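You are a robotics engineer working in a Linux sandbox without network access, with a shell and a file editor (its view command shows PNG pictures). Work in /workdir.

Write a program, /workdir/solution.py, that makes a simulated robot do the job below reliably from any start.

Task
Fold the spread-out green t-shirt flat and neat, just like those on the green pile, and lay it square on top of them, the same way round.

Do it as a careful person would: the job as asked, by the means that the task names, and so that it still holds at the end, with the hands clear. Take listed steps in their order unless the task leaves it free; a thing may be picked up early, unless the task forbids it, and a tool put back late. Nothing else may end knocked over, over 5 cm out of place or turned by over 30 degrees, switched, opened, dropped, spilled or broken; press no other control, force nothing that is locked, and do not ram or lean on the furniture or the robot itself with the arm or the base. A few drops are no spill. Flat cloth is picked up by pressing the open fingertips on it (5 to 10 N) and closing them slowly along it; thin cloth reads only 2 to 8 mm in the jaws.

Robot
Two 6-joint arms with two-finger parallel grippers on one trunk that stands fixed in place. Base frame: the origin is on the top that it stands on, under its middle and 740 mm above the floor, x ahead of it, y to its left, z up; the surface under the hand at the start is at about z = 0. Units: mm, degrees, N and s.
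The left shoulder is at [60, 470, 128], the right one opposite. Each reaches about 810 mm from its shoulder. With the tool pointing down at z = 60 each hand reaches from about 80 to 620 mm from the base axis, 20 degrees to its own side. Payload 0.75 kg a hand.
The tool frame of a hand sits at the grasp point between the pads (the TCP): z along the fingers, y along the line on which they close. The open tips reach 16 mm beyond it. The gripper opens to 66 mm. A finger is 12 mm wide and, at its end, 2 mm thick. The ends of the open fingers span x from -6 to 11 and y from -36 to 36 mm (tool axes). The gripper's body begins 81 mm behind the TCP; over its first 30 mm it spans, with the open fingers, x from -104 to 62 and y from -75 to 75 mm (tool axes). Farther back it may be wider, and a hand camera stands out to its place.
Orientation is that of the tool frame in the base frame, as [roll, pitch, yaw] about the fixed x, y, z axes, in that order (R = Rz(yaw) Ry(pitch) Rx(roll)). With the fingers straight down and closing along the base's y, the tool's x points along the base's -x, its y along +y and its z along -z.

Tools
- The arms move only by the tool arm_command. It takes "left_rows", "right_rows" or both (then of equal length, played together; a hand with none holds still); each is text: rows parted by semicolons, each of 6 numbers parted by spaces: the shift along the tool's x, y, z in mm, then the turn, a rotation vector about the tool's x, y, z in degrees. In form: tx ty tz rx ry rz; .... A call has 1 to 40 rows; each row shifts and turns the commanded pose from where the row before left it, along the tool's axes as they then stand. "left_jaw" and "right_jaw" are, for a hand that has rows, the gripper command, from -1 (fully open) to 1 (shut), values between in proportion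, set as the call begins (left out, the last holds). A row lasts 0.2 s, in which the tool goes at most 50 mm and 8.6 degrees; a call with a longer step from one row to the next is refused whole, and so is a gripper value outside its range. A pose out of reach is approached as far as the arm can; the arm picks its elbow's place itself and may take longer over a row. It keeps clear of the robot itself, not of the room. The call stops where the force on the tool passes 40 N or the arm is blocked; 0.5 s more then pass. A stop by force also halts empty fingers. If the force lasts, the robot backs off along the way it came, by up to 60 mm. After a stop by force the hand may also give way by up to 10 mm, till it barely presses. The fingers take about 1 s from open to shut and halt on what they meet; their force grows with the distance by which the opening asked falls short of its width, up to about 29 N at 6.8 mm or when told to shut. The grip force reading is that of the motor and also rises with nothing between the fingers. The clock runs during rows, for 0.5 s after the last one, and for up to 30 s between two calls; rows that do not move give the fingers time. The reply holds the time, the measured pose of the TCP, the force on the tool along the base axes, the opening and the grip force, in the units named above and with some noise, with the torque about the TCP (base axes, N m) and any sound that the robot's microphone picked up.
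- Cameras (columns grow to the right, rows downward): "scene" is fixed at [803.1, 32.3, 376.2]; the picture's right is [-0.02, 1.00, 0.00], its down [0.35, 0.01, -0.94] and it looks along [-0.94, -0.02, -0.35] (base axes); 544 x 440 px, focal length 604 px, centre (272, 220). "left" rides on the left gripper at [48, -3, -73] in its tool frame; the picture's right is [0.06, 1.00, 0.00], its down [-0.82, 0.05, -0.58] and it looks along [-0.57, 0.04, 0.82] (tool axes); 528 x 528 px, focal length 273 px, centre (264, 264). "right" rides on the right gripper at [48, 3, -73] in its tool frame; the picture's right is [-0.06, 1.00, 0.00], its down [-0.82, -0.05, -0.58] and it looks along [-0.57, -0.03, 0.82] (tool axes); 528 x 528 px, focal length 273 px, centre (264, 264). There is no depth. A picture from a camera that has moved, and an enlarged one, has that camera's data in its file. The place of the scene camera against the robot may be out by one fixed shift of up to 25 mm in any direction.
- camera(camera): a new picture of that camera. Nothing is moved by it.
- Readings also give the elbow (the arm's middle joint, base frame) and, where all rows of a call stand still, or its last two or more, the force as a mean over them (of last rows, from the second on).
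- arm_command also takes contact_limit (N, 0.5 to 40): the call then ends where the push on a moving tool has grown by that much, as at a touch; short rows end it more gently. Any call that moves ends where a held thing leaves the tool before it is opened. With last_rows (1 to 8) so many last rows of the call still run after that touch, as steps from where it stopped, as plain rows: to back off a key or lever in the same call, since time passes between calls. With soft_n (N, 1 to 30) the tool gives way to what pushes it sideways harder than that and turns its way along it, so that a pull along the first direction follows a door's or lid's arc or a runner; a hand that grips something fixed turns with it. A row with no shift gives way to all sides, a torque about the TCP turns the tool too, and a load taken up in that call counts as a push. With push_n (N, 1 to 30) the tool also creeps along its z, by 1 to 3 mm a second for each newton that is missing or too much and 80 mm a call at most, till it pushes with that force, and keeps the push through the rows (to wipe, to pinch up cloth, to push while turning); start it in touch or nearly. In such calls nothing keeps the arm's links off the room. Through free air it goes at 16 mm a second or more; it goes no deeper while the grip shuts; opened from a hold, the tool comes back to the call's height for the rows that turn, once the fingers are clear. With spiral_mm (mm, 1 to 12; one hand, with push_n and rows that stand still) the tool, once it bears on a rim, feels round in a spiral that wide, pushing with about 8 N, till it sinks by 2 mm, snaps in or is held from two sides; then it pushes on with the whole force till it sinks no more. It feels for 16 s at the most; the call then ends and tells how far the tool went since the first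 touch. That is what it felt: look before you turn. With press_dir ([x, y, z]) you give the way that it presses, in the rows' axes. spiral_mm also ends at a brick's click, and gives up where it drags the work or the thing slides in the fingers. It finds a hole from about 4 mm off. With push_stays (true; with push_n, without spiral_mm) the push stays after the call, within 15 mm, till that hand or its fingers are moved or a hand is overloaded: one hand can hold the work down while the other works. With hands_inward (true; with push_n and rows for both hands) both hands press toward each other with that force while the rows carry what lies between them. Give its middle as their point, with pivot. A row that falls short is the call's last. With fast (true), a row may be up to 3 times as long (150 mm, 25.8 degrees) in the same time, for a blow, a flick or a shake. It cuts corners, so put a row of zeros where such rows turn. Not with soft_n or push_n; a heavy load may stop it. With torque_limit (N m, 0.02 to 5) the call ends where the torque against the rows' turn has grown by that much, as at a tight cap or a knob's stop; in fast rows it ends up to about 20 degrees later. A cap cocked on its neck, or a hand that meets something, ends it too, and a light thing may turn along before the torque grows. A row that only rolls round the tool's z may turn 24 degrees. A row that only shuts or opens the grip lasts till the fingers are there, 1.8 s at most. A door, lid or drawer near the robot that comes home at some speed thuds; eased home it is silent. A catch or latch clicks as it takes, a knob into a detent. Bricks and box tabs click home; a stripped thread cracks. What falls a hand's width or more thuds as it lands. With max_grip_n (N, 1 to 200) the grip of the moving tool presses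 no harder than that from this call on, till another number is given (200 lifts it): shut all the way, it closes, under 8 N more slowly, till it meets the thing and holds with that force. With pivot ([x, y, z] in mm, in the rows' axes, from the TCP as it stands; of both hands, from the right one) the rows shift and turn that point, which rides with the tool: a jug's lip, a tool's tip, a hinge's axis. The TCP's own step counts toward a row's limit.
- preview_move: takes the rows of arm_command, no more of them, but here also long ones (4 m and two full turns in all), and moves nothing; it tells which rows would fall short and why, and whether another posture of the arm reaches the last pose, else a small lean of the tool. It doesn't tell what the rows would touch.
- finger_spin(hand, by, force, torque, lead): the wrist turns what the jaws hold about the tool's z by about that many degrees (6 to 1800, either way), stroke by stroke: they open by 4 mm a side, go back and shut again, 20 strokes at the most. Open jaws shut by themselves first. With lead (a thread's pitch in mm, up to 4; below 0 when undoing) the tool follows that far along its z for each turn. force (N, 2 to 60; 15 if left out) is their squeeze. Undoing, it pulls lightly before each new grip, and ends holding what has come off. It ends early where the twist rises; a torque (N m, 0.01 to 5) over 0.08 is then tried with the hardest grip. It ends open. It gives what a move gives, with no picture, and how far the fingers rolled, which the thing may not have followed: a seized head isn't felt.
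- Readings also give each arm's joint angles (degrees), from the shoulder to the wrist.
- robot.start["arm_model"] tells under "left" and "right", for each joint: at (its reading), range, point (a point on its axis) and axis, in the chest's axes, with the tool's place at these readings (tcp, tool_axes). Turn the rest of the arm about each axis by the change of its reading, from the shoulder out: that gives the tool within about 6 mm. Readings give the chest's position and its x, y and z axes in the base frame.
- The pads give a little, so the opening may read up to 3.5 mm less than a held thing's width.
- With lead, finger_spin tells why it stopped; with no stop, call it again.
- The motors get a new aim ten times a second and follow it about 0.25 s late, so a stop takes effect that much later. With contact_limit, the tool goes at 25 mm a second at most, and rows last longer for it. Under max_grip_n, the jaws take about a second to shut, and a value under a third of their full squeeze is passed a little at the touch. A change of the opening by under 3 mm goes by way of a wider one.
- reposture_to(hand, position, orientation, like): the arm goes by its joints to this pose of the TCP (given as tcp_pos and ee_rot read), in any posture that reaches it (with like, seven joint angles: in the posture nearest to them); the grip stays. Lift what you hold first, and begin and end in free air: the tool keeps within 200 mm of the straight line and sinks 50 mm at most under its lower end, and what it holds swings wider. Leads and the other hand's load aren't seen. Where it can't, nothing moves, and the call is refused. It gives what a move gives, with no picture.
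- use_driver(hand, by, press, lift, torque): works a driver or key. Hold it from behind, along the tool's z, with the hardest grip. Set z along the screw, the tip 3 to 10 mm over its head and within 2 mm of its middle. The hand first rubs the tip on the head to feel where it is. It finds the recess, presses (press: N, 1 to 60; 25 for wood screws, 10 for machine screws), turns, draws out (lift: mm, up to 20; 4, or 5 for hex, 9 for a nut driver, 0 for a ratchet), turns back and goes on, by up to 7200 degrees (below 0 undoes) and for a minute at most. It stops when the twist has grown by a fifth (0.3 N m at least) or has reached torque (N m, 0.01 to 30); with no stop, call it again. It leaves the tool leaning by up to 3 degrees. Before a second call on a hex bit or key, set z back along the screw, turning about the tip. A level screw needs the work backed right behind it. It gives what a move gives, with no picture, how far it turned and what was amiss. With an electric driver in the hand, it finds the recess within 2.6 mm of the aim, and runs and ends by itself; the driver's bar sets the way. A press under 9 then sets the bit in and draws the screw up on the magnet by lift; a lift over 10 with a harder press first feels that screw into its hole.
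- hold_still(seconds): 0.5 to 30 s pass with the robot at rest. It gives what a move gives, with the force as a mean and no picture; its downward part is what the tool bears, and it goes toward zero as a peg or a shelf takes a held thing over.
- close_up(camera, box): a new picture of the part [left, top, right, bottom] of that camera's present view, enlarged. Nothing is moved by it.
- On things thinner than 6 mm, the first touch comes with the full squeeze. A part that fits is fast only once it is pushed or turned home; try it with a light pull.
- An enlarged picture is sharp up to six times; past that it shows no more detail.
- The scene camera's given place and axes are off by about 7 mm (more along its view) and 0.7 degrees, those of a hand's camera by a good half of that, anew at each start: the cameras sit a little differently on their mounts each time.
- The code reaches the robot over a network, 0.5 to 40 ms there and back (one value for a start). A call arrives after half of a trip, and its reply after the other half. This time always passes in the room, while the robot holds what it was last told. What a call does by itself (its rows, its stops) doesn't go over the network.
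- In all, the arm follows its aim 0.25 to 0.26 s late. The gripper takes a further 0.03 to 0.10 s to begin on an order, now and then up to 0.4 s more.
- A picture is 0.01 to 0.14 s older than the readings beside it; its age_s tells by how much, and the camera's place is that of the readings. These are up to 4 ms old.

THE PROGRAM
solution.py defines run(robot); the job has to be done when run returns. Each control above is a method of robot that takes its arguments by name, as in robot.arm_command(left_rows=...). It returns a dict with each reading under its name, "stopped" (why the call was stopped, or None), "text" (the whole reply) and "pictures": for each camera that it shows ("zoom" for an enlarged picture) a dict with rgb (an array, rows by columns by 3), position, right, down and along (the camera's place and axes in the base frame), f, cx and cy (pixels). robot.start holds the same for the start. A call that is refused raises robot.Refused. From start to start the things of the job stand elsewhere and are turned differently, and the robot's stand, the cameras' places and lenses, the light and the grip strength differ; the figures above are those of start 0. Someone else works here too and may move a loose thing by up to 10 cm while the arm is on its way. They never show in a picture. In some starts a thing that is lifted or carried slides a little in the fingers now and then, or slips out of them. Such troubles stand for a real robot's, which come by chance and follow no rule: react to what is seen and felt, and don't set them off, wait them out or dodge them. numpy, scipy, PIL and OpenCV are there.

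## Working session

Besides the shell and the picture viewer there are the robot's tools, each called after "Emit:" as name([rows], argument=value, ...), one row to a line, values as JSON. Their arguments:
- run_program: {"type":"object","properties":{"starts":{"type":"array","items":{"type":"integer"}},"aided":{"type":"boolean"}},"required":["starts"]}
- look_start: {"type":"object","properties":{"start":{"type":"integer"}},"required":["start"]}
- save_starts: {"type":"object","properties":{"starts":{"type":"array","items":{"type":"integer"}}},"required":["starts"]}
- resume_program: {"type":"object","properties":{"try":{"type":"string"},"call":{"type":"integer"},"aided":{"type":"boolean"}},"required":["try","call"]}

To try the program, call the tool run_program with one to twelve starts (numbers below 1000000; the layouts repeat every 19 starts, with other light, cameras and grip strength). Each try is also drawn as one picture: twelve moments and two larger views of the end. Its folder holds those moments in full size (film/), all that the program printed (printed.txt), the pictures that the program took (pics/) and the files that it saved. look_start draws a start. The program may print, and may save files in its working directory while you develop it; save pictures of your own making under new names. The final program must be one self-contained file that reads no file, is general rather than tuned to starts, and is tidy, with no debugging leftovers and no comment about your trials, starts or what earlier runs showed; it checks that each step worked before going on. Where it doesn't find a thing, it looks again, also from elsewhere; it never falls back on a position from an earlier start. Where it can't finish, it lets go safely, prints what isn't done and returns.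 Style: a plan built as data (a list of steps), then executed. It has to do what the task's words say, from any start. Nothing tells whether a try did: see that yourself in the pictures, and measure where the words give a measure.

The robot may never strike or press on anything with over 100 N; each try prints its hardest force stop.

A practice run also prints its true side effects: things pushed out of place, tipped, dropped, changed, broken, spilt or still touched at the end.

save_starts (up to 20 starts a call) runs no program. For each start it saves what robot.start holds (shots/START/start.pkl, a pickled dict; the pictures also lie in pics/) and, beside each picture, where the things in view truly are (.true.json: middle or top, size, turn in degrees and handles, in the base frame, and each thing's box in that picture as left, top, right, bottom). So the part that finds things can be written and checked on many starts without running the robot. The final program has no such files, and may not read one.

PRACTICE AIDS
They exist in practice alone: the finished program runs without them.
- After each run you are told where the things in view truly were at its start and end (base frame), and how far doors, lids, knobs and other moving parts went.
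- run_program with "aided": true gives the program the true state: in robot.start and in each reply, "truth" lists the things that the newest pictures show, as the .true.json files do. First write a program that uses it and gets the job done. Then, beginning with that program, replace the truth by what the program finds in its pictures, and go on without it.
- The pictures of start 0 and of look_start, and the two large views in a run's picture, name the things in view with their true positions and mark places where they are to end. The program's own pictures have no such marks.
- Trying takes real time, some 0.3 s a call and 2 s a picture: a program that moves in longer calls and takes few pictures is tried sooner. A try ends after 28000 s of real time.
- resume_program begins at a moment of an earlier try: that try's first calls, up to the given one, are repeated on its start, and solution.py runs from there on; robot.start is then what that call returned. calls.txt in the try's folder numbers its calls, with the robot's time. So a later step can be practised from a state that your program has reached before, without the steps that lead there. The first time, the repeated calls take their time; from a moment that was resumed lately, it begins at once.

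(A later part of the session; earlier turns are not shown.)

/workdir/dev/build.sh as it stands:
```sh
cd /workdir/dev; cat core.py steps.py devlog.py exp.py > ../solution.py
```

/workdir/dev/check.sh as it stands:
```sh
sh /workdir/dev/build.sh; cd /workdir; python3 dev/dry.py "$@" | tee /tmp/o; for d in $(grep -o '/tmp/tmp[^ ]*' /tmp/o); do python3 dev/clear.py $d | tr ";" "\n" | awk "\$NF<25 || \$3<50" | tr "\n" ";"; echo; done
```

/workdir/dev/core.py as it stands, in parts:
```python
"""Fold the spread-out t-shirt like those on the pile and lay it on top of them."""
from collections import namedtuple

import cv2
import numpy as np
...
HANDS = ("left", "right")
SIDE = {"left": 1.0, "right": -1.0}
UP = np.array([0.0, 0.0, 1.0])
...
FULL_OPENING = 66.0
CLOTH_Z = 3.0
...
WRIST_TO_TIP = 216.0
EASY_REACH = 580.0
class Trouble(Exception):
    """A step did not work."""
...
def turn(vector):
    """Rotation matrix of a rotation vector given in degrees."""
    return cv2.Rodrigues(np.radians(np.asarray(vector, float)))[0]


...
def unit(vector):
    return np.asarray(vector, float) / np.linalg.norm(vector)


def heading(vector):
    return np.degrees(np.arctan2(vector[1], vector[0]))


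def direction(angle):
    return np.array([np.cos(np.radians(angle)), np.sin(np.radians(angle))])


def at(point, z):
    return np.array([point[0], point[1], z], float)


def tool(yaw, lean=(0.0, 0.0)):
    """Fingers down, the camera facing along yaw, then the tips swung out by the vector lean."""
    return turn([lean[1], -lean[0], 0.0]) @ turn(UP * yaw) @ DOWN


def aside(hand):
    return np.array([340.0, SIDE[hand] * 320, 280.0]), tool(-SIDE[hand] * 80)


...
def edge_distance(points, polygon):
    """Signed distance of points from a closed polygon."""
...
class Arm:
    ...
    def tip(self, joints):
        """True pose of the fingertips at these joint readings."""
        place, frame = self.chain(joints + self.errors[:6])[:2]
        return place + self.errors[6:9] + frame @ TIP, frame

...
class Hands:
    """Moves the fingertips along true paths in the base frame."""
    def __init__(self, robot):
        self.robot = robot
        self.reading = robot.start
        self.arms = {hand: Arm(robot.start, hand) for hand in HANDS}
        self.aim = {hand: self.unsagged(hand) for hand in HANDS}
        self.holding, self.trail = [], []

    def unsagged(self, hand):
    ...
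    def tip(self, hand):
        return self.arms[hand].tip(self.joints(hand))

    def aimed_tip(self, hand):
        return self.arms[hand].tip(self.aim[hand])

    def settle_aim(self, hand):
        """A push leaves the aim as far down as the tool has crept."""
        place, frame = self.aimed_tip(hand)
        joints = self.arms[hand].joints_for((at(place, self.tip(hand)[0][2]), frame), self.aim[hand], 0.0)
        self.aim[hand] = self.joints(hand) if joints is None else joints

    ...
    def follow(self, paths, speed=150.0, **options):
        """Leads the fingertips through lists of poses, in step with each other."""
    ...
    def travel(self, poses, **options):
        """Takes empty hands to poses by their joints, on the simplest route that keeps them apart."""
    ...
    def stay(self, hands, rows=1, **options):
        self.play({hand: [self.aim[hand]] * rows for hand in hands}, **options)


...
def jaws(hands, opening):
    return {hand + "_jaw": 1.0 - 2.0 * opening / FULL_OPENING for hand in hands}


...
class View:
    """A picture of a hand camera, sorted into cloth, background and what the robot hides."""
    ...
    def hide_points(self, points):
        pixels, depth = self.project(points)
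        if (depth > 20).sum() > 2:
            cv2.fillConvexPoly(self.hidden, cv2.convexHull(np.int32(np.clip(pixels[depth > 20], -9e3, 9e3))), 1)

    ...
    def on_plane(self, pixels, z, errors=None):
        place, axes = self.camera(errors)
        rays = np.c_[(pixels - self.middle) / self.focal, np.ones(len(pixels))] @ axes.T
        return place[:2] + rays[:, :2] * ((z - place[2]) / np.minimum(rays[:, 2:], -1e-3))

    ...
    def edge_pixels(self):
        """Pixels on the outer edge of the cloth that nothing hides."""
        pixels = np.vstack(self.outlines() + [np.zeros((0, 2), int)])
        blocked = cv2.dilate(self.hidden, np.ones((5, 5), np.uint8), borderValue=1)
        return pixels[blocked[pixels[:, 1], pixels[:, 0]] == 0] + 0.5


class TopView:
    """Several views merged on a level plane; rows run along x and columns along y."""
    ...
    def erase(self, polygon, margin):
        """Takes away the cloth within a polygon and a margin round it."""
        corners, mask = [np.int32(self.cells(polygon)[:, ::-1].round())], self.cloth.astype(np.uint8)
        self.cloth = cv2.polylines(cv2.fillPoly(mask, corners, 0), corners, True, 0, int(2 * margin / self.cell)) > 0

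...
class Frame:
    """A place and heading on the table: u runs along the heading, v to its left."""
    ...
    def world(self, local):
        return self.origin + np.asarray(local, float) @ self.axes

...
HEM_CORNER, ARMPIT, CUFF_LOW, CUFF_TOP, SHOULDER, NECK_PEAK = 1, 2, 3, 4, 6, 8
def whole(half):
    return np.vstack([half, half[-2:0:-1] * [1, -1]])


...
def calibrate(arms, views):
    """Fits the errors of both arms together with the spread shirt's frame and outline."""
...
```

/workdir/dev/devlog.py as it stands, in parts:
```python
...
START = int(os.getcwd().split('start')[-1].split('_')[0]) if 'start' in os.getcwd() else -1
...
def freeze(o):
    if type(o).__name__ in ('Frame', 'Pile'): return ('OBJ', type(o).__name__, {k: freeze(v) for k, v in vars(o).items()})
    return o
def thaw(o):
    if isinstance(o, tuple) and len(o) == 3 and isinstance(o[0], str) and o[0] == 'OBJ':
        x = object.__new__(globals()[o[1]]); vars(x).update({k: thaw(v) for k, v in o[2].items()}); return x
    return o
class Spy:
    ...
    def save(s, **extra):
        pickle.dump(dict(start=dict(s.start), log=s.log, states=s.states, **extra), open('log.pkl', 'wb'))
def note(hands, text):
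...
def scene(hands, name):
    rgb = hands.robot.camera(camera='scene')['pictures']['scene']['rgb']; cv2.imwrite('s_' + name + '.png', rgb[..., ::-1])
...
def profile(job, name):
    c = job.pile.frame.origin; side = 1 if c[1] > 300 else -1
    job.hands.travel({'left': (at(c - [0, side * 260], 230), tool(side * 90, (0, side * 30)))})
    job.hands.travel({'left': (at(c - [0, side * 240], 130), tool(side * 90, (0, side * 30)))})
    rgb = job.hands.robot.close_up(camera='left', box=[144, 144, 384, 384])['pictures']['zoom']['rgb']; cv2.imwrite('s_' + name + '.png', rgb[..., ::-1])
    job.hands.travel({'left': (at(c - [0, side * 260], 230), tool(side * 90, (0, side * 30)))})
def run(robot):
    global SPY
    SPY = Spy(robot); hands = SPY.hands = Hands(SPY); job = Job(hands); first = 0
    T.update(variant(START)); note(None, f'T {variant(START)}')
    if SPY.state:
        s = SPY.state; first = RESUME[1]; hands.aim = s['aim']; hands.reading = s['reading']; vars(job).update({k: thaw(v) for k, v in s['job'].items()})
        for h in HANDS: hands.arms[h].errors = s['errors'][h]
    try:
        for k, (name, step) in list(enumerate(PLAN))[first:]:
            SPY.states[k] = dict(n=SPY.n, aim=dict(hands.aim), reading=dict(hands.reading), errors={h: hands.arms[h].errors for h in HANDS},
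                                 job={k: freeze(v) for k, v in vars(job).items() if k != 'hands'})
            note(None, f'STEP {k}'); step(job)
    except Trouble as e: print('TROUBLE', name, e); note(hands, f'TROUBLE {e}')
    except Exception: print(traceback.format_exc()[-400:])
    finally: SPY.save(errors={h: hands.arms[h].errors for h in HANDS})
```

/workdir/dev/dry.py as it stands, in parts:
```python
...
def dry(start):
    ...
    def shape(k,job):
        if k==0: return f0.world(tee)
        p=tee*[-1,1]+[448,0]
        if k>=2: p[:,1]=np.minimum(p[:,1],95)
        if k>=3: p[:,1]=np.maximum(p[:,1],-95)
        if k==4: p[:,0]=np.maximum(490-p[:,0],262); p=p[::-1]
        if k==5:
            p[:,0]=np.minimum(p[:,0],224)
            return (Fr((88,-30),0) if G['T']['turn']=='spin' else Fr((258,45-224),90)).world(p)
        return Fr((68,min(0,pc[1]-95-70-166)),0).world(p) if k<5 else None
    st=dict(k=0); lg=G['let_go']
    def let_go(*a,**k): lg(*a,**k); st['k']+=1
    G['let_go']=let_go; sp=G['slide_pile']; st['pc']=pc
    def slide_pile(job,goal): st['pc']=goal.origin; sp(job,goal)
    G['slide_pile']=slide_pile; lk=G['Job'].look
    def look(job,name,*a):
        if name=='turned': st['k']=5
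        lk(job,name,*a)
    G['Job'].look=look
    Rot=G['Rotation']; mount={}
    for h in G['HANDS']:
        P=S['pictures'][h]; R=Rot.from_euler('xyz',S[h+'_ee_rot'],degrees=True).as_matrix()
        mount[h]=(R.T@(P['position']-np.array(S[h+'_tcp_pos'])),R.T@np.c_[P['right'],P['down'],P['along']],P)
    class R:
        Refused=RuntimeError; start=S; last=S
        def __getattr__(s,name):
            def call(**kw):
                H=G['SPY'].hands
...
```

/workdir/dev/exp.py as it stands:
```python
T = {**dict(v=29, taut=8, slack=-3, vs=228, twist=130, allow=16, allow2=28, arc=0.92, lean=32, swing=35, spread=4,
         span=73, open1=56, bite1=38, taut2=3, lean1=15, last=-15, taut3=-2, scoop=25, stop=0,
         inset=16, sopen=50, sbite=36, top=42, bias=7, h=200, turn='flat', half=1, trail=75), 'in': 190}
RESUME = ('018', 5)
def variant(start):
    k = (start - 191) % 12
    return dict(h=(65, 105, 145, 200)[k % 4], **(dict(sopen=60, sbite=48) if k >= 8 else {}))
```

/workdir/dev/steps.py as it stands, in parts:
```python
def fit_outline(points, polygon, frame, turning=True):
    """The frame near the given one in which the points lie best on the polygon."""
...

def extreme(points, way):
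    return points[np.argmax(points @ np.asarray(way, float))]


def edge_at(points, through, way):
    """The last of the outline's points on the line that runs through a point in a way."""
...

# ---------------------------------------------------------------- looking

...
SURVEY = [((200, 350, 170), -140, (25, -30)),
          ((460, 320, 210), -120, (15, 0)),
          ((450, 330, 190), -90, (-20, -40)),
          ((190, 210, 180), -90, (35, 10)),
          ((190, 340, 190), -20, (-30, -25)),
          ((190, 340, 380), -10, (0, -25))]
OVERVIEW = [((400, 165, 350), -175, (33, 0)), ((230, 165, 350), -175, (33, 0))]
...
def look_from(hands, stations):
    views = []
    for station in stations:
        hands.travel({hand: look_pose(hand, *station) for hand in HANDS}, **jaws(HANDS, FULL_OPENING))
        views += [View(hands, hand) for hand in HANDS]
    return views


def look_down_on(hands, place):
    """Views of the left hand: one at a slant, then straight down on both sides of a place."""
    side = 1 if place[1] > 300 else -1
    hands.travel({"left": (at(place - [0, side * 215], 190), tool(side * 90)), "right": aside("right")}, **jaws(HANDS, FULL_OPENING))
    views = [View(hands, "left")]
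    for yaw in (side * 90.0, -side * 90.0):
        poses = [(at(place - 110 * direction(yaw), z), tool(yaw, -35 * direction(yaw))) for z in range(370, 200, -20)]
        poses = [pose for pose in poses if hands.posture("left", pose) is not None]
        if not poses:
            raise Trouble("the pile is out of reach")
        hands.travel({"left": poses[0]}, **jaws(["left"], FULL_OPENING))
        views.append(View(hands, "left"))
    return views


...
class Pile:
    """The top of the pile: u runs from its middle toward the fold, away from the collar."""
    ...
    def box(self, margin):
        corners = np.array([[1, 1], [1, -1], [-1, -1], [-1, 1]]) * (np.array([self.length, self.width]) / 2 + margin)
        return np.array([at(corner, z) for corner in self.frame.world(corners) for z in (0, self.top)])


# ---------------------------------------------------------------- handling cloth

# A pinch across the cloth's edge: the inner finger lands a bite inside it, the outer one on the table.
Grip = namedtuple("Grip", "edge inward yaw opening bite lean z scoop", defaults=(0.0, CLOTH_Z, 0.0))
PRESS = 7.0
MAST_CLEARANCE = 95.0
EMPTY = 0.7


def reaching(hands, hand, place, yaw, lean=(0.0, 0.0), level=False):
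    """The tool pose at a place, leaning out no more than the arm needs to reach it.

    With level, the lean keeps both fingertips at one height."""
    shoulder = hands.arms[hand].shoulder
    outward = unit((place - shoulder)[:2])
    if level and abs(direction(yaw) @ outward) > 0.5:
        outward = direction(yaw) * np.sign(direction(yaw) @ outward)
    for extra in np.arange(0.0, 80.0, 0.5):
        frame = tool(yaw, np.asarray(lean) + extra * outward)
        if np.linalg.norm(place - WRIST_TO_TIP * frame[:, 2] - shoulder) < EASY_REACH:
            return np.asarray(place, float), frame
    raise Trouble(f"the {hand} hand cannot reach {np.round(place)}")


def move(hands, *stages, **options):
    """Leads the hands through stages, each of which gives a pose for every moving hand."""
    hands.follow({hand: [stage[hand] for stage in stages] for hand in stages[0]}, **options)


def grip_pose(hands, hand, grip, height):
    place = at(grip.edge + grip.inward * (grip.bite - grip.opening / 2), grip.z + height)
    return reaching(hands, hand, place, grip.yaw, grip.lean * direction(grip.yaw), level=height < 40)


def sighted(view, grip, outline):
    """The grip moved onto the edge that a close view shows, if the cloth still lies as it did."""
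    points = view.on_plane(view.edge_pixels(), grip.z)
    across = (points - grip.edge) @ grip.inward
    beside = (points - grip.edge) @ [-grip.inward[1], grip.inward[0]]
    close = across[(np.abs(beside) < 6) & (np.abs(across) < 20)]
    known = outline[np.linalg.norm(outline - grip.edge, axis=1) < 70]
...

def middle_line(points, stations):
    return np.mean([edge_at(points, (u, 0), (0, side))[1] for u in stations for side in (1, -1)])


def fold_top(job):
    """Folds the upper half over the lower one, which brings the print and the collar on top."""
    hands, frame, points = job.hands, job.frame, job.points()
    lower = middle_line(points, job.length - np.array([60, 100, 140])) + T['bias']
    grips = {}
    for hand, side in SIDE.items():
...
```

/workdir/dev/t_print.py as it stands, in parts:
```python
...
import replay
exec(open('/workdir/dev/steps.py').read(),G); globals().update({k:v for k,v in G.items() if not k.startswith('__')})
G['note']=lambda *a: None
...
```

View /workdir/pics/t.png

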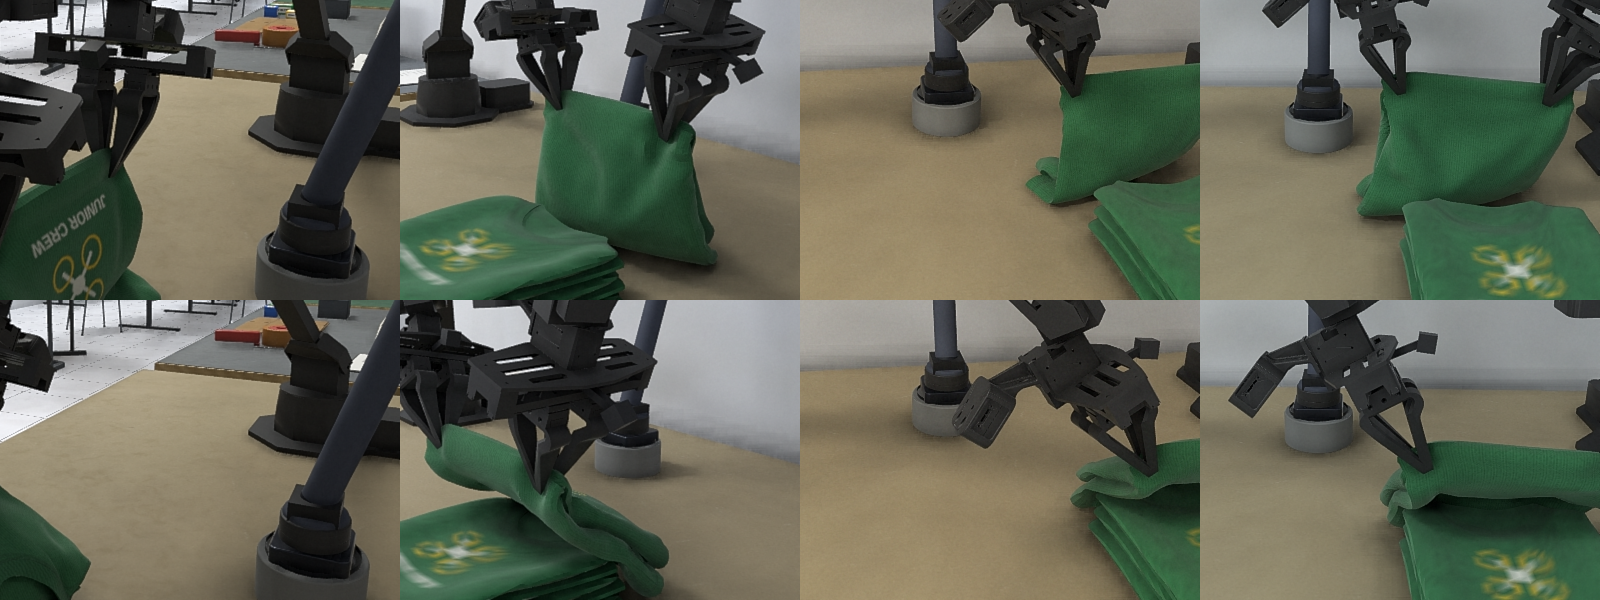

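```bash
cd /workdir/dev; cp steps.py steps_v12.py
python3 - <<'E'
c=open('core.py').read()
c=c.replace("        self.holding, self.trail = [], []\n","        self.trail = []\n")
open('core.py','w').write(c)
s=open('steps.py').read()
head=s[:s.index('# ---------------------------------------------------------------- looking')]
head=head.replace('''def extreme(points, way):''','''def middle_of(points):
    return np.array(cv2.minAreaRect(np.float32(points))[0])


def extreme(points, way):''').rstrip()+'''


def middle_line(points, stations):
    """How far to the left the middle between an outline's sides lies at these places along it."""
    return np.mean([edge_at(points, (u, 0), (0, side))[1] for u in stations for side in (1, -1)])


'''
look=s[s.index('# ---------------------------------------------------------------- looking'):s.index('# ---------------------------------------------------------------- handling cloth')]
look=look.replace('''    hands.travel({"left": (at(place - [0, side * 215], 190), tool(side * 90)), "right": aside("right")}, **jaws(HANDS, FULL_OPENING))
''','''    slant = at(place - [0, side * 215], 190), tool(side * 90)
    hands.travel({"left": slant, "right": aside("right")}, **jaws(HANDS, FULL_OPENING))
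''').replace('''        poses = [(at(place - 110 * direction(yaw), z), tool(yaw, -35 * direction(yaw))) for z in range(370, 200, -20)]
''','''        frame = tool(yaw, -35 * direction(yaw))
        poses = [(at(place - 110 * direction(yaw), z), frame) for z in range(370, 200, -20)]
''')
rest='''# ---------------------------------------------------------------- handling cloth

# A pinch across the cloth's edge: the inner finger lands a bite inside it, the outer one on the table.
# With scoop the hand moves that far inward as it shuts, so that the outer finger does all the gathering.
Grip = namedtuple("Grip", "edge inward yaw opening bite lean z scoop", defaults=(0.0, CLOTH_Z, 0.0))
# Where a pinched edge is laid, over what height and with what swing away from the trunk, and the hand's pose there.
Lay = namedtuple("Lay", "end height yaw lean swing", defaults=(0.0, 0.0))
# Shares of the way and of the height: an arc lifts a flap clear, a roll keeps what lies on it shut in.
ARC = [(0.06, 0.25), (0.28, 0.75), (0.5, 1.0), (0.72, 0.8), (0.94, 0.3), (1.0, 0.0)]
ROLL = [(0.04, 0.5), (0.22, 0.95), (0.5, 1.0), (0.78, 0.85), (0.96, 0.35), (1.0, 0.0)]
PRESS = 7.0
TRUNK_CLEARANCE = 95.0
EMPTY = 0.7


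def lean_of(frame):
    return np.degrees(np.arccos(min(1.0, -frame[2, 2]))) * frame[:2, 2] / max(np.hypot(*frame[:2, 2]), 1e-6)


def reaching(hands, hand, place, yaw, lean=(0.0, 0.0), level=False):
    """The tool pose at a place, leaning out no more than the arm needs to reach it.

    With level, the lean keeps both fingertips at one height."""
    shoulder = hands.arms[hand].shoulder
    outward = unit((place - shoulder)[:2])
    if level and abs(direction(yaw) @ outward) > 0.5:
        outward = direction(yaw) * np.sign(direction(yaw) @ outward)
    for extra in np.arange(0.0, 80.0, 0.5):
        frame = tool(yaw, np.asarray(lean) + extra * outward)
        if np.linalg.norm(place - WRIST_TO_TIP * frame[:, 2] - shoulder) < EASY_REACH:
            return np.asarray(place, float), frame
    raise Trouble(f"the {hand} hand cannot reach {np.round(place)}")


def move(hands, *stages, **options):
    """Leads the hands through stages, each of which gives a pose for every moving hand."""
    hands.follow({hand: [stage[hand] for stage in stages] for hand in stages[0]}, **options)


def grip_pose(hands, hand, grip, height):
    place = at(grip.edge + grip.inward * (grip.bite - grip.opening / 2), grip.z + height)
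    return reaching(hands, hand, place, grip.yaw, grip.lean * direction(grip.yaw), level=height < 40)


def sighted(view, grip, outline):
    """The grip moved onto the edge that a close view shows, if the cloth still lies as it did."""
    points = view.on_plane(view.edge_pixels(), grip.z)
    across = (points - grip.edge) @ grip.inward
    beside = (points - grip.edge) @ [-grip.inward[1], grip.inward[0]]
    close = across[(np.abs(beside) < 6) & (np.abs(across) < 20)]
    known = outline[np.linalg.norm(outline - grip.edge, axis=1) < 70]
    note(None, f"sighted {view.arm.hand} n {len(close)} miss {np.median(cKDTree(points).query(known)[0]):.1f} shift {np.median(close) if len(close) else 99:.1f}")
    if not len(close) or np.median(cKDTree(points).query(known)[0]) > 25:
        raise Trouble("the shirt has been moved")
    return grip._replace(edge=grip.edge + np.median(close) * grip.inward)


def hover(hands, grips):
    """Brings the open fingertips close over the grips, making up for how far the arms fall short."""
    above = {hand: grip_pose(hands, hand, grip, 26) for hand, grip in grips.items()}
    openings = {key: value for hand, grip in grips.items() for key, value in jaws([hand], grip.opening).items()}
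    move(hands, above, speed=100.0, **openings)
    close = {}
    for hand, grip in grips.items():
        place, frame = grip_pose(hands, hand, grip, 9)
        shortfall = np.clip(above[hand][0] - hands.tip(hand)[0], -10, [10, 10, 4])
        close[hand] = place + shortfall - 8 * frame[:, 2] * [1, 1, 0], frame
    move(hands, close, speed=60.0)


def press_and_shut(hands, hand, grip):
    """Gives the point of the cloth on which the inner fingertip came down."""
    press = dict(push_n=PRESS, press_dir=[float(-z) for z in hands.tip(hand)[1][2]])
    for _ in range(5):
        hands.stay([hand], 6, **press)
        if hands.reading[hand + "_contact_force"][2] > PRESS:
            break
    held = hands.tip(hand)[0][:2] + grip.inward * grip.opening / 2
    if grip.scoop:
        hands.settle_aim(hand)
        place, frame = hands.aimed_tip(hand)
        path = [(place + at(grip.inward * grip.scoop * share, 0), frame) for share in (0.5, 1.0, 1.0, 1.0, 1.0)]
        hands.follow({hand: path}, **press, **jaws([hand], 0))
    else:
        hands.stay([hand], 2, **press, **jaws([hand], 0))
    hands.settle_aim(hand)
    note(hands, "shut")
    check_held(hands, [hand])
    return held


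def pinch(job, grips):
    """Pinches the cloth's edge with both hands, deeper at each new attempt; gives the points held."""
    hands = job.hands
    hands.travel({hand: grip_pose(hands, hand, grips[hand], 70) for hand in HANDS}, **jaws(HANDS, FULL_OPENING))
    deeper = 5.0 * job.attempt
    grips = {hand: sighted(job.view(hand), grip, job.outline)._replace(opening=grip.opening + deeper, bite=grip.bite + deeper)
             for hand, grip in grips.items()}
    hover(hands, grips)
    held = {hand: press_and_shut(hands, hand, grip) for hand, grip in grips.items()}
    hands.trail = [{hand: (hands.aimed_tip(hand)[0] + 15 * UP, hands.aimed_tip(hand)[1]) for hand in HANDS}]
    return held


def check_held(hands, holding):
    for hand in holding:
        if hands.reading[hand + "_width"] < EMPTY:
            raise Trouble(f"the {hand} hand holds no cloth")


def carry(hands, *stages, **options):
    move(hands, *stages, **options)
    hands.trail += stages
    check_held(hands, HANDS)


def steer(hands, *stages, **options):
    """Carries from stage to stage, making up for how far the soft arms trail sideways."""
    for stage in stages:
        lags = np.array([hands.aimed_tip(hand)[0] - hands.tip(hand)[0] for hand in HANDS])[:, :2]
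        across = unit((stage["left"][0] - stage["right"][0])[:2])
        lags = np.clip(lags - np.outer((lags - lags.mean(0)) @ across, across), -25, 25)
        ahead = {hand: (stage[hand][0] + at(lag, 0), stage[hand][1]) for hand, lag in zip(HANDS, lags)}
        carry(hands, ahead, **options)


def let_go(hands, opening, away, lean_kept=1.0):
    """Opens the jaws a little, draws them off the cloth's edge and lifts them."""
    note(hands, "down")
    hands.trail = []
    hands.stay(HANDS, 1, **jaws(HANDS, opening))
    stages = [{}, {}]
    for hand in HANDS:
        place, frame = hands.aimed_tip(hand)
        lean = lean_of(frame)
        yaw = heading(-(turn([-lean[1], lean[0], 0.0]) @ frame)[:, 0])
        for stage, height, share in zip(stages, (22, 80), (1.0, lean_kept)):
            stage[hand] = reaching(hands, hand, place + at(away, height), yaw, share * lean)
    move(hands, *stages)


def back_out(hands):
    """Takes what is still held back the way it came, lets it go and lifts the hands off it."""
    trail, hands.trail = hands.trail, []
    if trail:
        move(hands, *trail[::-1], speed=110.0)
    hands.stay(HANDS, 1, **jaws(HANDS, FULL_OPENING))
    for hand in HANDS:
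        place, frame = hands.aimed_tip(hand)
        if place[2] < 120:
            move(hands, {hand: (at(place, 130), frame)})


def fold_over(hands, grips, lays, arc, low, away):
    """Takes the pinched edge over to where it is to lie and lets it go."""
    starts = {hand: hands.tip(hand)[0][:2] for hand in HANDS}
    leans = {hand: lean_of(hands.aimed_tip(hand)[1]) @ direction(grips[hand].yaw) for hand in HANDS}

    def pose(hand, share, lift):
        grip, lay = grips[hand], lays[hand]
        place = starts[hand] + share * (lay.end - starts[hand])
        place[0] += lay.swing * np.interp(share, (0.28, 0.72, 0.94, 1.0), (0, 1, 0.8, 0))
        yaw = grip.yaw + share * (lay.yaw - grip.yaw)
        lean = (leans[hand] + share * (lay.lean - leans[hand])) * direction(yaw)
        lean[0] = min(lean[0], (place[0] - TRUNK_CLEARANCE) / 3.7)
        return reaching(hands, hand, at(place, CLOTH_Z + low * share + lift * lay.height), yaw, lean)

    stages = [{hand: pose(hand, *point) for hand in HANDS} for point in arc]
    carry(hands, *stages[:2], speed=110.0)
    carry(hands, *stages[2:], speed=110.0)
    let_go(hands, 24, away * unit(sum(lays[hand].end - starts[hand] for hand in HANDS)))


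class Tow:
    """Both hands hold the folded shirt by the ends of its cross fold and draw it along."""

    def __init__(self, job, line):
        """Line is 0 if the left hand takes the shirt's left corner, and -180 if it takes the right one."""
        hands, frame, points = job.hands, job.frame, job.points()
        self.hands, self.line, self.facing, self.length = hands, line, -90 - line, np.ptp(points[:, 0])
        middle = middle_line(points, points[:, 0].max() - np.array([40, 60, 80]))
        self.grips = {}
        for hand, side in SIDE.items():
            edge = edge_at(points, (0, middle + side * direction(line)[0] * (job.pile.width / 2 - TOW_INSET)), (1, 0))
            lean = 22.0 if side * self.facing < 0 else -12.0
            self.grips[hand] = Grip(frame.world(edge), job.way(180), frame.angle - 90, 56, 38, lean, 12.0, 25.0)
        pinch(job, self.grips)
        tips = [hands.tip(hand)[0][:2] for hand in HANDS]
        self.span = np.linalg.norm(tips[0] - tips[1]) / 2
        self.start = Frame(np.mean(tips, 0), frame.angle)

    def stage(self, place, angle, z, lean=0.0, taut=3.0):
        """The middle of the fold at a place, with the shirt heading along angle."""
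        line = Frame(place, angle + self.line)
        yaw = line.angle + self.facing
        return {hand: reaching(self.hands, hand, at(line.world([0, SIDE[hand] * (self.span + taut)]), z), yaw,
                               grip.lean * direction(yaw) - lean * direction(angle))
                for hand, grip in self.grips.items()}

    def set_down(self, target, z, lean):
        """Leaves the fold's edge at the target's origin."""
        steer(self.hands, self.stage(target.world([-15, 0]), target.angle, z, lean, LAST_TAUT), speed=90.0)
        let_go(self.hands, 44, 20 * target.axes[0], 0.8)


# ---------------------------------------------------------------- the job

NECK_X = 74.0
PILE_GAP = 70.0
FAR_REACH = 722.0
# Cloth that goes into the round of a fold: at the hem, at the sleeve and across the shirt.
HEM_ALLOWANCE, SLEEVE_ALLOWANCE, CROSS_ALLOWANCE = 4.0, 20.0, 52.0
TOW_INSET = 18.0
LAST_TAUT = -2.0
SWERVE = 40.0
SWERVE_TURN = 10.0
ROLL_HEIGHT = 105.0
SHIFT, SKEW = -5.0, -2.0
# Where the cross fold is left between the two quarter turns, and where both hands reach the pile.
SIDEWAYS = Frame((258.0, 45.0), 90.0)
PILE_WITHIN_REACH = 190.0


class Job:
    """What is known of the shirt and the pile.

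    The shirt's frame has u running from the hem to the collar while it lies spread face up,
    from the collar to the hem once it lies face down, and from the collar to the cross fold at last."""

    def __init__(self, hands):
        self.hands, self.attempt = hands, 0
        self.frame = self.half = self.outline = self.pile = self.pile_home = None
        self.level = CLOTH_Z

    @property
    def length(self):
        return self.half[NECK_PEAK, 0]

    def points(self):
        return self.frame.local(self.outline)

    def way(self, angle):
        return direction(self.frame.angle + angle)

    def view(self, hand):
        view = View(self.hands, hand)
        view.hide_points(self.pile.box(10))
        return view

    def see_shirt(self, level):
        """The outline of the shirt on the table, whose edge lies at about this level."""
        for stations in (OVERVIEW, SURVEY):
            views = look_from(self.hands, stations)
            for view in views:
                view.hide_points(self.pile.box(10))
            patches = TopView(views, level, 1.5).patches()
            if patches:
                return patches[0]
        raise Trouble("the shirt is not to be seen")

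    def see_pile(self, near):
        """The top of the pile, sought at a place and then on either side of it."""
        for shift in (0.0, -70.0, 70.0):
            try:
                pile = Pile(look_down_on(self.hands, near + [0, shift]), near + [0, shift])
                note(None, f"pile {pile.frame.origin} {pile.frame.angle:.1f} {pile.length:.0f} {pile.width:.0f} {pile.top}")
                return pile
            except Trouble as trouble:
                reason = trouble
        raise reason

    def accept(self, frame, outline, level):
        self.frame, self.outline, self.level = frame, outline, level

    def find_again(self):
        """Finds the pile and the shirt afresh, and makes sure that the shirt has kept its shape."""
        if self.pile is None or self.outline is None:
            return
        self.pile = self.see_pile(self.pile.frame.origin)
        shape, outline = self.points()[::6], self.see_shirt(self.level)
        guess = Frame(self.frame.origin + middle_of(outline) - middle_of(self.outline), self.frame.angle)
        frame = fit_outline(outline[::3], shape, guess)
        note(None, f"again {np.percentile(np.abs(edge_distance(frame.local(outline), shape)), [50, 80, 95])}")
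        if np.percentile(np.abs(edge_distance(frame.local(outline), shape)), 80) > 20:
            raise Trouble("the shirt has lost its shape")
        self.accept(frame, outline, self.level)


def survey(job):
    """Finds the spread shirt, the errors of the arms and the pile; each new attempt looks from higher up."""
    stations = [(np.add(place, [0, 0, 20 * job.attempt]), yaw, lean) for place, yaw, lean in SURVEY]
    views = look_from(job.hands, stations)
    frame, job.half, fits = calibrate(job.hands.arms, views)
    note(job.hands, f"fits {fits}")
    if np.sort(fits)[-2] > 3.0:
        raise Trouble("the views of the shirt do not agree")
    corners = frame.world(whole(job.half))
    top = TopView(views, 30.0, 4.0, agreement=0.7)
    top.erase(corners, 30.0)
    patches = top.patches()
    if not patches:
        raise Trouble("the pile is not to be seen")
    job.pile = job.see_pile(middle_of(patches[0]))
    sides = zip(corners, np.roll(corners, -1, 0))
    job.accept(frame, np.vstack([np.linspace(a, b, 200, endpoint=False) for a, b in sides]), CLOTH_Z)


def face_down_frame(job):
    """Where the shirt is to lie face down: clear of the trunk and of the pile."""
    return Frame((NECK_X, min(0.0, job.pile.box(0)[:, 1].min() - PILE_GAP - job.half[HEM_CORNER, 1])), 0.0)


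def turn_over(job):
    """Hangs the shirt from its shoulders and lays it face down with the collar toward the robot."""
    hands, shirt = job.hands, job.frame
    top_edge = job.half[CUFF_TOP:NECK_PEAK][::-1]
    v = job.half[HEM_CORNER, 1] + 29
    u = np.interp(v, top_edge[:, 1], top_edge[:, 0])
    held = pinch(job, {hand: Grip(shirt.world([u, side * v]), job.way(180 + side * 12), shirt.angle - side * 78, 40, 27)
                       for hand, side in SIDE.items()})
    span = np.linalg.norm(held["left"] - held["right"]) / 2
    start = (held["left"] + held["right"]) / 2
    end = face_down_frame(job).world([job.length - u, 0])

    def stage(x, z, lean, share=1.0, taut=8.0):
        line = Frame((x, start[1] + share * (end[1] - start[1])), (1 - share) * shirt.angle)
        return {hand: reaching(hands, hand, at(line.world([0, side * (span + taut)]), z), line.angle - side * 90, (lean, 0))
                for hand, side in SIDE.items()}

    carry(hands, stage(start[0] + 10, 50, 0, 0.0, 0.0))
    carry(hands, stage(start[0], 200, 25, 0.4), stage(start[0] + 20, 330, 50), stage(end[0] + u + 30, u + 25, 72))
    carry(hands, stage(end[0] + u / 2 + 50, u / 2 + 20, 45), stage(end[0] + 60, 50, 25), stage(end[0] + 5, 30, 25))
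    carry(hands, stage(end[0], 12, 25, taut=-3.0), speed=80.0)
    let_go(hands, 30, (-24, 0))


def check_face_down(job):
    """Sets the frame on the middle line of the face-down shirt."""
    outline, shape = job.see_shirt(CLOTH_Z), whole(job.half) * [-1, 1] + [job.length, 0]
    note(job.hands, "LOOK flipped")
    points = outline[::3]
    body = fit_outline(points, shape, face_down_frame(job))
    local = body.local(points)
    note(None, f"face down {body.origin} {body.angle:.1f} miss {np.percentile(np.abs(edge_distance(local, shape)), [50, 80, 95])}")
    if np.percentile(np.abs(edge_distance(local, shape)), 80) > 35:
        raise Trouble("the shirt does not lie spread face down")
    collar = fit_outline(points[(local[:, 0] < 90) & (np.abs(local[:, 1]) < 150)], shape, body, False)
    hem = fit_outline(points[local[:, 0] > job.length - 120], shape, body, False)
    neck = body.world(np.clip(body.local(collar.origin), -10, 10))
    job.accept(Frame(neck, heading(hem.world([job.length - 60, 0]) - neck)), outline, CLOTH_Z)


def fold_side(job, hand):
    """Folds a side with its sleeve onto the back: the near hand takes the hem, the other one the sleeve."""
    hands, frame, points = job.hands, job.frame, job.points()
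    side, other, line = SIDE[hand], HANDS[hand == "left"], job.pile.width / 2
    hem = edge_at(points, extreme(points, (1, side)) - [18, 0], (0, side))
    widest = min(job.half[CUFF_TOP, 1] - 32, (side * points[:, 1]).max() - 18)
    for v in np.linspace(widest, line, 45):
        sleeve = edge_at(points, (0, side * v), (-1, 0))
        if np.linalg.norm(frame.world(sleeve) - hands.arms[other].shoulder[:2]) < FAR_REACH:
            break
    grips = {hand: Grip(frame.world(hem), job.way(-side * 90), frame.angle, 36, 23),
             other: Grip(frame.world(sleeve), job.way(-side * 18), frame.angle + side * 72, 38, 25)}
    held = pinch(job, grips)

    def lay(holder, allowance, twist=0.0, lean=0.0, swing=0.0):
        u, v = frame.local(held[holder]) * [1, side]
        end = frame.world([u, side * (2 * line + allowance - v)])
        return Lay(end, 0.92 * (v - line), grips[holder].yaw - side * twist, lean, swing)

    fold_over(hands, grips, {hand: lay(hand, HEM_ALLOWANCE), other: lay(other, SLEEVE_ALLOWANCE, 130, 32, 35)}, ARC, 16, 8)


def check_side(job, hand):
    """Follows the shirt by the half that was not touched."""
    side, outline = SIDE[hand], job.see_shirt(6.0)
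    note(job.hands, "LOOK side0" if hand == "left" else "LOOK side1")
    frame = fit_outline(outline[side * job.frame.local(outline)[:, 1] < -20][::3], job.points()[::6], job.frame)
    note(None, f"slid {job.frame.local(frame.origin)} {frame.angle - job.frame.angle:.1f} over {(side * frame.local(outline)[:, 1]).max():.0f} edges {[[round(s * edge_at(frame.local(outline), (u, 0), (0, s))[1]) for u in range(40, 400, 54)] for s in (1, -1)]}")
    if abs((side * frame.local(outline)[:, 1]).max() - job.pile.width / 2) > 45:
        raise Trouble(f"the {hand} side does not lie folded in")
    job.accept(frame, outline, 6.0)


def collar_frame(job):
    """Where the collar is to lie once the upper half is folded over, facing the cross fold."""
    middle = middle_line(job.points(), job.length - np.array([60, 100, 140]))
    return Frame(job.frame.world([2 * job.pile.length + CROSS_ALLOWANCE, middle]), job.frame.angle + 180)


def fold_top(job):
    """Rolls the upper half over the lower one, which brings the print and the collar on top."""
    frame, points, collar = job.frame, job.points(), collar_frame(job)
    grips = {}
    for hand, side in SIDE.items():
        shoulder = edge_at(points, (0, edge_at(points, (50, 0), (0, side))[1] - side * 16), (-1, 0))
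        grips[hand] = Grip(frame.world(shoulder), job.way(-side * 15), frame.angle - side * 105, 50, 36, 30, 6.0)
    held = pinch(job, grips)
    middle, lays = middle_line(points, (50, 80, 110)) - 7, {}
    for hand, side in SIDE.items():
        u, v = frame.local(held[hand])
        lays[hand] = Lay(collar.world([u, middle - v - side * 4]), ROLL_HEIGHT, frame.angle - side * 78, 30)
    fold_over(job.hands, grips, lays, ROLL, 26, 20)


def check_folded(job, frame, level):
    """The shirt has to lie in this frame and be of about the size of those on the pile."""
    outline = job.see_shirt(level)
    note(job.hands, "LOOK bundle" if level < 13 else "LOOK turned")
    note(None, f"size {np.ptp(frame.local(outline), axis=0)} mid {frame.local(middle_of(outline))}")
    if np.abs(np.ptp(frame.local(outline), axis=0) - [job.pile.length, job.pile.width]).max() > 65:
        raise Trouble("the shirt is not folded to the size of the others")
    job.accept(frame, outline, level)


def check_top(job):
    check_folded(job, collar_frame(job), 12.0)


def turn_sideways(job):
    """Draws the folded shirt flat through a quarter turn, as far as the hands can go round each other."""
    tow = Tow(job, -180)
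    start = tow.start
    first, last = start.world([15, 0]), SIDEWAYS.world([-35, 0])
    carry(job.hands, tow.stage(start.origin, start.angle, 26, taut=0.0), tow.stage(first, start.angle, 26), speed=60.0)
    turning = zip(np.linspace(first, last, 21), np.linspace(start.angle, SIDEWAYS.angle - 5, 21))
    carry(job.hands, *[tow.stage(place, angle, 26) for place, angle in turning][1:], speed=60.0)
    tow.set_down(SIDEWAYS, 24, 0)


def check_sideways(job):
    before = job.outline
    check_folded(job, Frame(SIDEWAYS.world([-job.pile.length, 0]), SIDEWAYS.angle), 14.0)


def slide_pile(job, goal):
    """Pushes the pile sideways by its lowest shirt until its middle is at the goal."""
    hands, pile, hand = job.hands, job.pile, "left"
    side = np.sign(goal.origin[1] - pile.frame.origin[1])

    def stage(frame, gap, z):
        way = side * frame.axes[1]
        return {hand: reaching(hands, hand, at(frame.origin - way * (pile.width / 2 + gap), z), heading(way), 27 * way)}

    hands.travel({**stage(pile.frame, 40, 130), "right": aside("right")}, **jaws(HANDS, FULL_OPENING))
    move(hands, stage(pile.frame, 35, 30), speed=100.0)
    z = 10 + np.clip(30 - hands.tip(hand)[0][2], 0, 12)
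    move(hands, stage(pile.frame, 30, z), stage(pile.frame, 5, z), stage(goal, 5, z), speed=60.0)
    move(hands, stage(goal, 35, z + 10), stage(goal, 45, 150))


def draw_pile_in(job):
    """Brings the pile to where both hands reach over it."""
    job.pile = job.see_pile(job.pile.frame.origin)
    job.pile_home = job.pile_home or job.pile.frame
    slide_pile(job, Frame((job.pile_home.origin[0], PILE_WITHIN_REACH), job.pile_home.angle))


def check_pile_in(job):
    job.pile = job.see_pile(np.array([job.pile_home.origin[0], PILE_WITHIN_REACH]))
    if abs(job.pile.frame.origin[1] - PILE_WITHIN_REACH) > 25:
        raise Trouble("the pile has not come within reach")


def lay_on_pile(job):
    """Lifts the fold, leads the shirt round in front of the pile and draws it up onto the top."""
    hands, pile = job.hands, job.pile
    tow = Tow(job, 0)
    target = Frame(pile.frame.world([pile.length / 2, SHIFT]), pile.frame.angle + SKEW)
    start, z = tow.start, tow.length - 75

    def along(u, v, height, angle=0.0, lean=0.0):
        """A stage measured from the middle of the pile's near edge."""
        return tow.stage(target.world([u - pile.length, v]), target.angle + angle, height, lean)

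    lifted, beside = start.world([-0.7 * z, 0]), target.world([-50 - pile.length, -165])
    carry(hands, tow.stage(start.origin, start.angle, 40, taut=0.0),
          tow.stage(start.world([-0.35 * z, 0]), start.angle, 0.7 * z), tow.stage(lifted, start.angle, z), speed=130.0)
    carry(hands, tow.stage((lifted + beside) / 2, (start.angle + target.angle) / 2, z), along(-50, -165, z, -3),
          along(-50, SWERVE, z, -SWERVE_TURN), speed=100.0)
    scene(hands, 'h2')
    steer(hands, along(-35, 0, z), along(30, 0, z), along(110, 0, pile.top + 85), speed=90.0)
    scene(hands, 'h3')
    steer(hands, along(pile.length - 45, 0, pile.top + 60, lean=15), speed=90.0)
    tow.set_down(target, pile.top + 26, 15)


def check_on_pile(job):
    pile = job.pile
    laid = job.see_pile(pile.frame.origin)
    note(job.hands, "LOOK laid")
    profile(job, "laid")
    shift = pile.frame.local(laid.print).mean(0) - pile.frame.local(pile.print).mean(0)
    note(None, f"END height {laid.top - pile.top} print shift {shift}")
    if laid.top < pile.top + 12:
        raise Trouble("the shirt does not lie on the pile")
    job.outline = None
    if np.linalg.norm(shift) > 40 or direction(laid.frame.angle) @ pile.frame.axes[0] < 0.9:
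        print("The shirt lies on the pile, but not square on it.")


def put_pile_back(job):
    if job.pile_home is not None and np.linalg.norm(job.pile.frame.origin - job.pile_home.origin) > 25:
        slide_pile(job, Frame(job.pile_home.origin, job.pile_home.angle + 3))


def check_pile_back(job):
    job.pile.frame = Frame(job.see_pile(job.pile_home.origin).frame.origin, job.pile_home.angle)
    note(job.hands, "LOOK end")
    if np.linalg.norm(job.pile.frame.origin - job.pile_home.origin) > 30:
        raise Trouble("the pile is not back in its place")


def clear_hands(job):
    job.hands.travel({hand: aside(hand) for hand in HANDS}, **jaws(HANDS, FULL_OPENING))


# ---------------------------------------------------------------- the plan

Step = namedtuple("Step", "name act check", defaults=(None,))
ATTEMPTS = 3

PLAN = [Step("find the shirt and the pile", survey),
        Step("turn the shirt face down", turn_over, check_face_down),
        Step("fold the left side in", partial(fold_side, hand="left"), partial(check_side, hand="left")),
        Step("fold the right side in", partial(fold_side, hand="right"), partial(check_side, hand="right")),
        Step("fold the upper half over", fold_top, check_top),
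        Step("turn the folded shirt sideways", turn_sideways, check_sideways),
        Step("draw the pile within reach", draw_pile_in, check_pile_in),
        Step("lay the shirt on the pile", lay_on_pile, check_on_pile),
        Step("put the pile back", put_pile_back, check_pile_back),
        Step("take the hands clear", clear_hands)]


def perform(job, step, troubles):
    """Does a step and checks it; after a mishap it backs out, looks again and tries anew."""
    for job.attempt in range(ATTEMPTS):
        if job.attempt:
            back_out(job.hands)
            job.find_again()
        try:
            step.act(job)
            if step.check:
                step.check(job)
            return
        except troubles as trouble:
            print(f"While trying to {step.name}: {trouble}.")
            note(job.hands, f"RETRY {trouble}")
    raise Trouble(f"{ATTEMPTS} attempts failed")


def give_up(job, troubles):
    """Lets go and leaves the pile in its place, as far as that can be done."""
    for action in (lambda: back_out(job.hands), lambda: job.hands.stay(HANDS, 1, **jaws(HANDS, FULL_OPENING)),
                   lambda: put_pile_back(job), lambda: clear_hands(job)):
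        try:
            action()
        except troubles as trouble:
            print(f"While giving up: {trouble}.")


def run(robot):
    job, troubles = Job(Hands(robot)), (Trouble, robot.Refused)
    for number, step in enumerate(PLAN):
        try:
            perform(job, step, troubles)
        except troubles as trouble:
            give_up(job, troubles)
            print(f"Gave up, as {trouble}. Not done: " + "; ".join(left.name for left in PLAN[number:]) + ".")
            return
    print("The shirt lies folded on the pile.")
'''
open('steps.py','w').write(head+look+rest.replace("    before = job.outline\n",""))
c=open('core.py').read().replace("from collections import namedtuple\n","from collections import namedtuple\nfrom functools import partial\n"); open('core.py','w').write(c)

d=open('devlog.py').read()
a=d.index('def run(robot):')
d=d[:a]+'''_run, _perform, _Hands = run, perform, Hands
def run(robot):
    global SPY, Hands, perform
    SPY = Spy(robot); hands = SPY.hands = _Hands(SPY); Hands = lambda robot: hands
    globals().update(variant(START)); note(None, f'T {variant(START)}')
    def perform(job, step, troubles):
        k = PLAN.index(step)
        if SPY.state:
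            if k < RESUME[1]: return
            s = SPY.state; SPY.state = None; hands.aim = s['aim']; hands.reading = s['reading']; vars(job).update({k: thaw(v) for k, v in s['job'].items()})
            for h in HANDS: hands.arms[h].errors = s['errors'][h]
        SPY.states[k] = dict(n=SPY.n, aim=dict(hands.aim), reading=dict(hands.reading), errors={h: hands.arms[h].errors for h in HANDS},
                             job={k: freeze(v) for k, v in vars(job).items() if k != 'hands'})
        note(None, f'STEP {k}')
        try: _perform(job, step, troubles)
        except troubles as e: note(hands, f'TROUBLE {e}'); raise
    try: _run(SPY)
    except Exception: print(traceback.format_exc()[-600:])
    finally: SPY.save(errors={h: hands.arms[h].errors for h in HANDS})
'''
open('devlog.py','w').write(d)
open('exp.py','w').write('''RESUME = ('018', 5)
def variant(start):
    k = (start - 191) % 12
    return dict(SWERVE=(5.0, 35.0, 60.0)[k % 3], SWERVE_TURN=(0.0, 12.0)[k // 3 % 2], LAST_TAUT=(-2.0, 3.0)[k // 6])
''')
y=open('dry.py').read()
y=y.replace("return (Fr((88,-30),0) if G['T']['turn']=='spin' else Fr((258,45-224),90)).world(p)","return Fr((258,45-224),90).world(p)")
a=y.index("; lk=G['Job'].look"); b=y.index("    Rot=G['Rotation']")
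y=y[:a]+"\n"+y[b:]
open('dry.py','w').write(y)
E
sh check.sh 191 193 199 202; cat $(ls -dt /tmp/tmp*_start202 | head -1)/notes.txt | cut -c1-170 | grep -v "shut\|sighted"
```

```text
The shirt lies folded on the pile.
191 /tmp/tmprdkfdgw7_start191 [188] STEP 9
While trying to lay the shirt on the pile: the right hand cannot reach [148. -36. 150.].
While trying to lay the shirt on the pile: the right hand cannot reach [148. -35. 150.].
While trying to lay the shirt on the pile: the right hand cannot reach [148. -35. 150.].
Gave up, as 3 attempts failed. Not done: lay the shirt on the pile; put the pile back; take the hands clear.
193 /tmp/tmpi1r22ahb_start193 [214] TROUBLE 3 attempts failed t=335.1 | l [173.8 -101.2 150.2] aim [173.8 -101.2 150.2] Fz 10 w 2.0 | r [341
The shirt lies folded on the pile.
199 /tmp/tmpc0yqznuj_start199 [188] STEP 9
While trying to lay the shirt on the pile: the right hand cannot reach [194.  40. 148.].
While trying to lay the shirt on the pile: the right hand cannot reach [194.  40. 149.].
While trying to lay the shirt on the pile: the right hand cannot reach [194.  40. 149.].
Gave up, as 3 attempts failed. Not done: lay the shirt on the pile; put the pile back; take the hands clear.
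202 /tmp/tmp8zvig5m6_start202 [214] TROUBLE 3 attempts failed t=337.1 | l [176.2 -99.8 148.8] aim [176.2 -99.8 148.8] Fz 10 w 2.0 | r [343.9
 58: pole 47 arms 89; 79: pole 47 arms 88; 89: pole 62 arms -2; 158: pole 48 arms 65;
 58: pole 47 arms 88; 79: pole 47 arms 88; 89: pole 62 arms -3; 158: pole 48 arms 66; 159: pole 48 arms 63; 186: pole 47 arms 66; 187: pole 47 arms 62; 214: pole 46 arms 66; 215: pole 46 arms 62;
 79: pole 44 arms 93; 89: pole 43 arms -2; 92: pole 43 arms 41; 93: pole 45 arms 45; 94: pole 47 arms 49; 95: pole 47 arms 49; 96: pole 47 arms 49; 97: pole 47 arms 49; 158: pole 48 arms 66;
 58: pole 47 arms 89; 79: pole 47 arms 87; 89: pole 62 arms -2; 158: pole 49 arms 64; 159: pole 49 arms 61; 186: pole 49 arms 65; 187: pole 49 arms 62; 214: pole 48 arms 66; 215: pole 48 arms 62;
[0] T {'SWERVE': 60.0, 'SWERVE_TURN': 12.0, 'LAST_TAUT': 3.0} 
[0] STEP 0 
[18] fits [0.4 0.4 0.5 0.5 0.5 0.3 0.5 0.4 0.4 0.3 0.5 0.4] t=16.4 
[24] pile [374.5 408.2] 0.0 231 194 62.0 
[24] STEP 1 
[37] down t=46.2 | l [144.3 185.6 12. ] aim [144.3 185.6 12. ] Fz 10 w 2.0 | r [144.3 -185.6 12. ] aim [144.3 -185.6 12. ] Fz 10 w 2.0 
[46] LOOK flipped t=55.7 
[46] face down [68.8 -0.1] 0.0 miss [0.4 0.7 1.2] 
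[46] STEP 2 
[58] down t=76.9 | l [499. 54.6 19. ] aim [499. 54.6 19. ] Fz 10 w 2.0 | r [178.1 2.7 19. ] aim [178.1 2.7 19. ] Fz 10 w 2.0 
[67] LOOK side0 t=91.2 
[67] slid [0.1 0.5] -0.1 over 96 edges [[92, 95, 95, 95, 95, 95, 95], [139, 235, 235, 206, 166, 166, 166]] 
[67] STEP 3 
[79] down t=112.2 | l [178. -3.4 19. ] aim [178. -3.4 19. ] Fz 10 w 2.0 | r [494.6 -54.9 19. ] aim [494.6 -54.9 19. ] Fz 10 w 2.0 
[88] LOOK side1 t=126.5 
[88] slid [-0. -0.] 0.0 over 95 edges [[92, 95, 95, 95, 95, 95, 95], [91, 95, 95, 95, 95, 95, 95]] 
[88] STEP 4 
[99] down t=143.6 | l [522.3 83.5 29. ] aim [522.3 83.5 29. ] Fz 10 w 2.0 | r [522.4 -68.9 29. ] aim [522.4 -68.9 29. ] Fz 10 w 2.0 
[108] LOOK bundle t=153.9 
[108] size [222.1 193.6] mid [142.3 -0.9] 
[108] STEP 5 
[121] down t=180.2 | l [342.1 30. 24. ] aim [342.1 30. 24. ] Fz 10 w 2.0 | r [173.9 30. 24. ] aim [173.9 30. 24. ] Fz 10 w 2.0 
[131] LOOK turned t=191.6 
[131] size [223.5 184.5] mid [121.8 -0.2] 
[131] STEP 6 
[137] pile [374.2 408.4] -0.9 233 190 63.0 
[147] pile [374.5 189.2] 0.0 231 194 63.0 
[147] STEP 7 
[158] RETRY the right hand cannot reach [194. 40. 148.] t=241.7 | l [176.5 -94.9 148.5] aim [176.5 -94.9 148.5] Fz 10 w 2.0 | r [344.1 -94.9 148.5] aim [344.1 -94.9 148.5
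[169] pile [374.5 189.2] 0.0 231 194 63.0 
[175] again [0.1 0.6 1.5] 
[186] RETRY the right hand cannot reach [194. 40. 149.] t=289.4 | l [176.4 -97.3 148.6] aim [176.4 -97.3 148.6] Fz 10 w 2.0 | r [344. -97.5 148.6] aim [344. -97.5 148.6] 
[197] pile [374.5 189.2] 0.0 231 194 63.0 
[203] again [0.1 0.6 1.5] 
[214] RETRY the right hand cannot reach [194. 40. 149.] t=337.1 | l [176.2 -99.8 148.8] aim [176.2 -99.8 148.8] Fz 10 w 2.0 | r [343.9 -100.2 148.8] aim [343.9 -100.2 148
[214] TROUBLE 3 attempts failed t=337.1 | l [176.2 -99.8 148.8] aim [176.2 -99.8 148.8] Fz 10 w 2.0 | r [343.9 -100.2 148.8] aim [343.9 -100.2 148.8] Fz 10 w 2.0 
```

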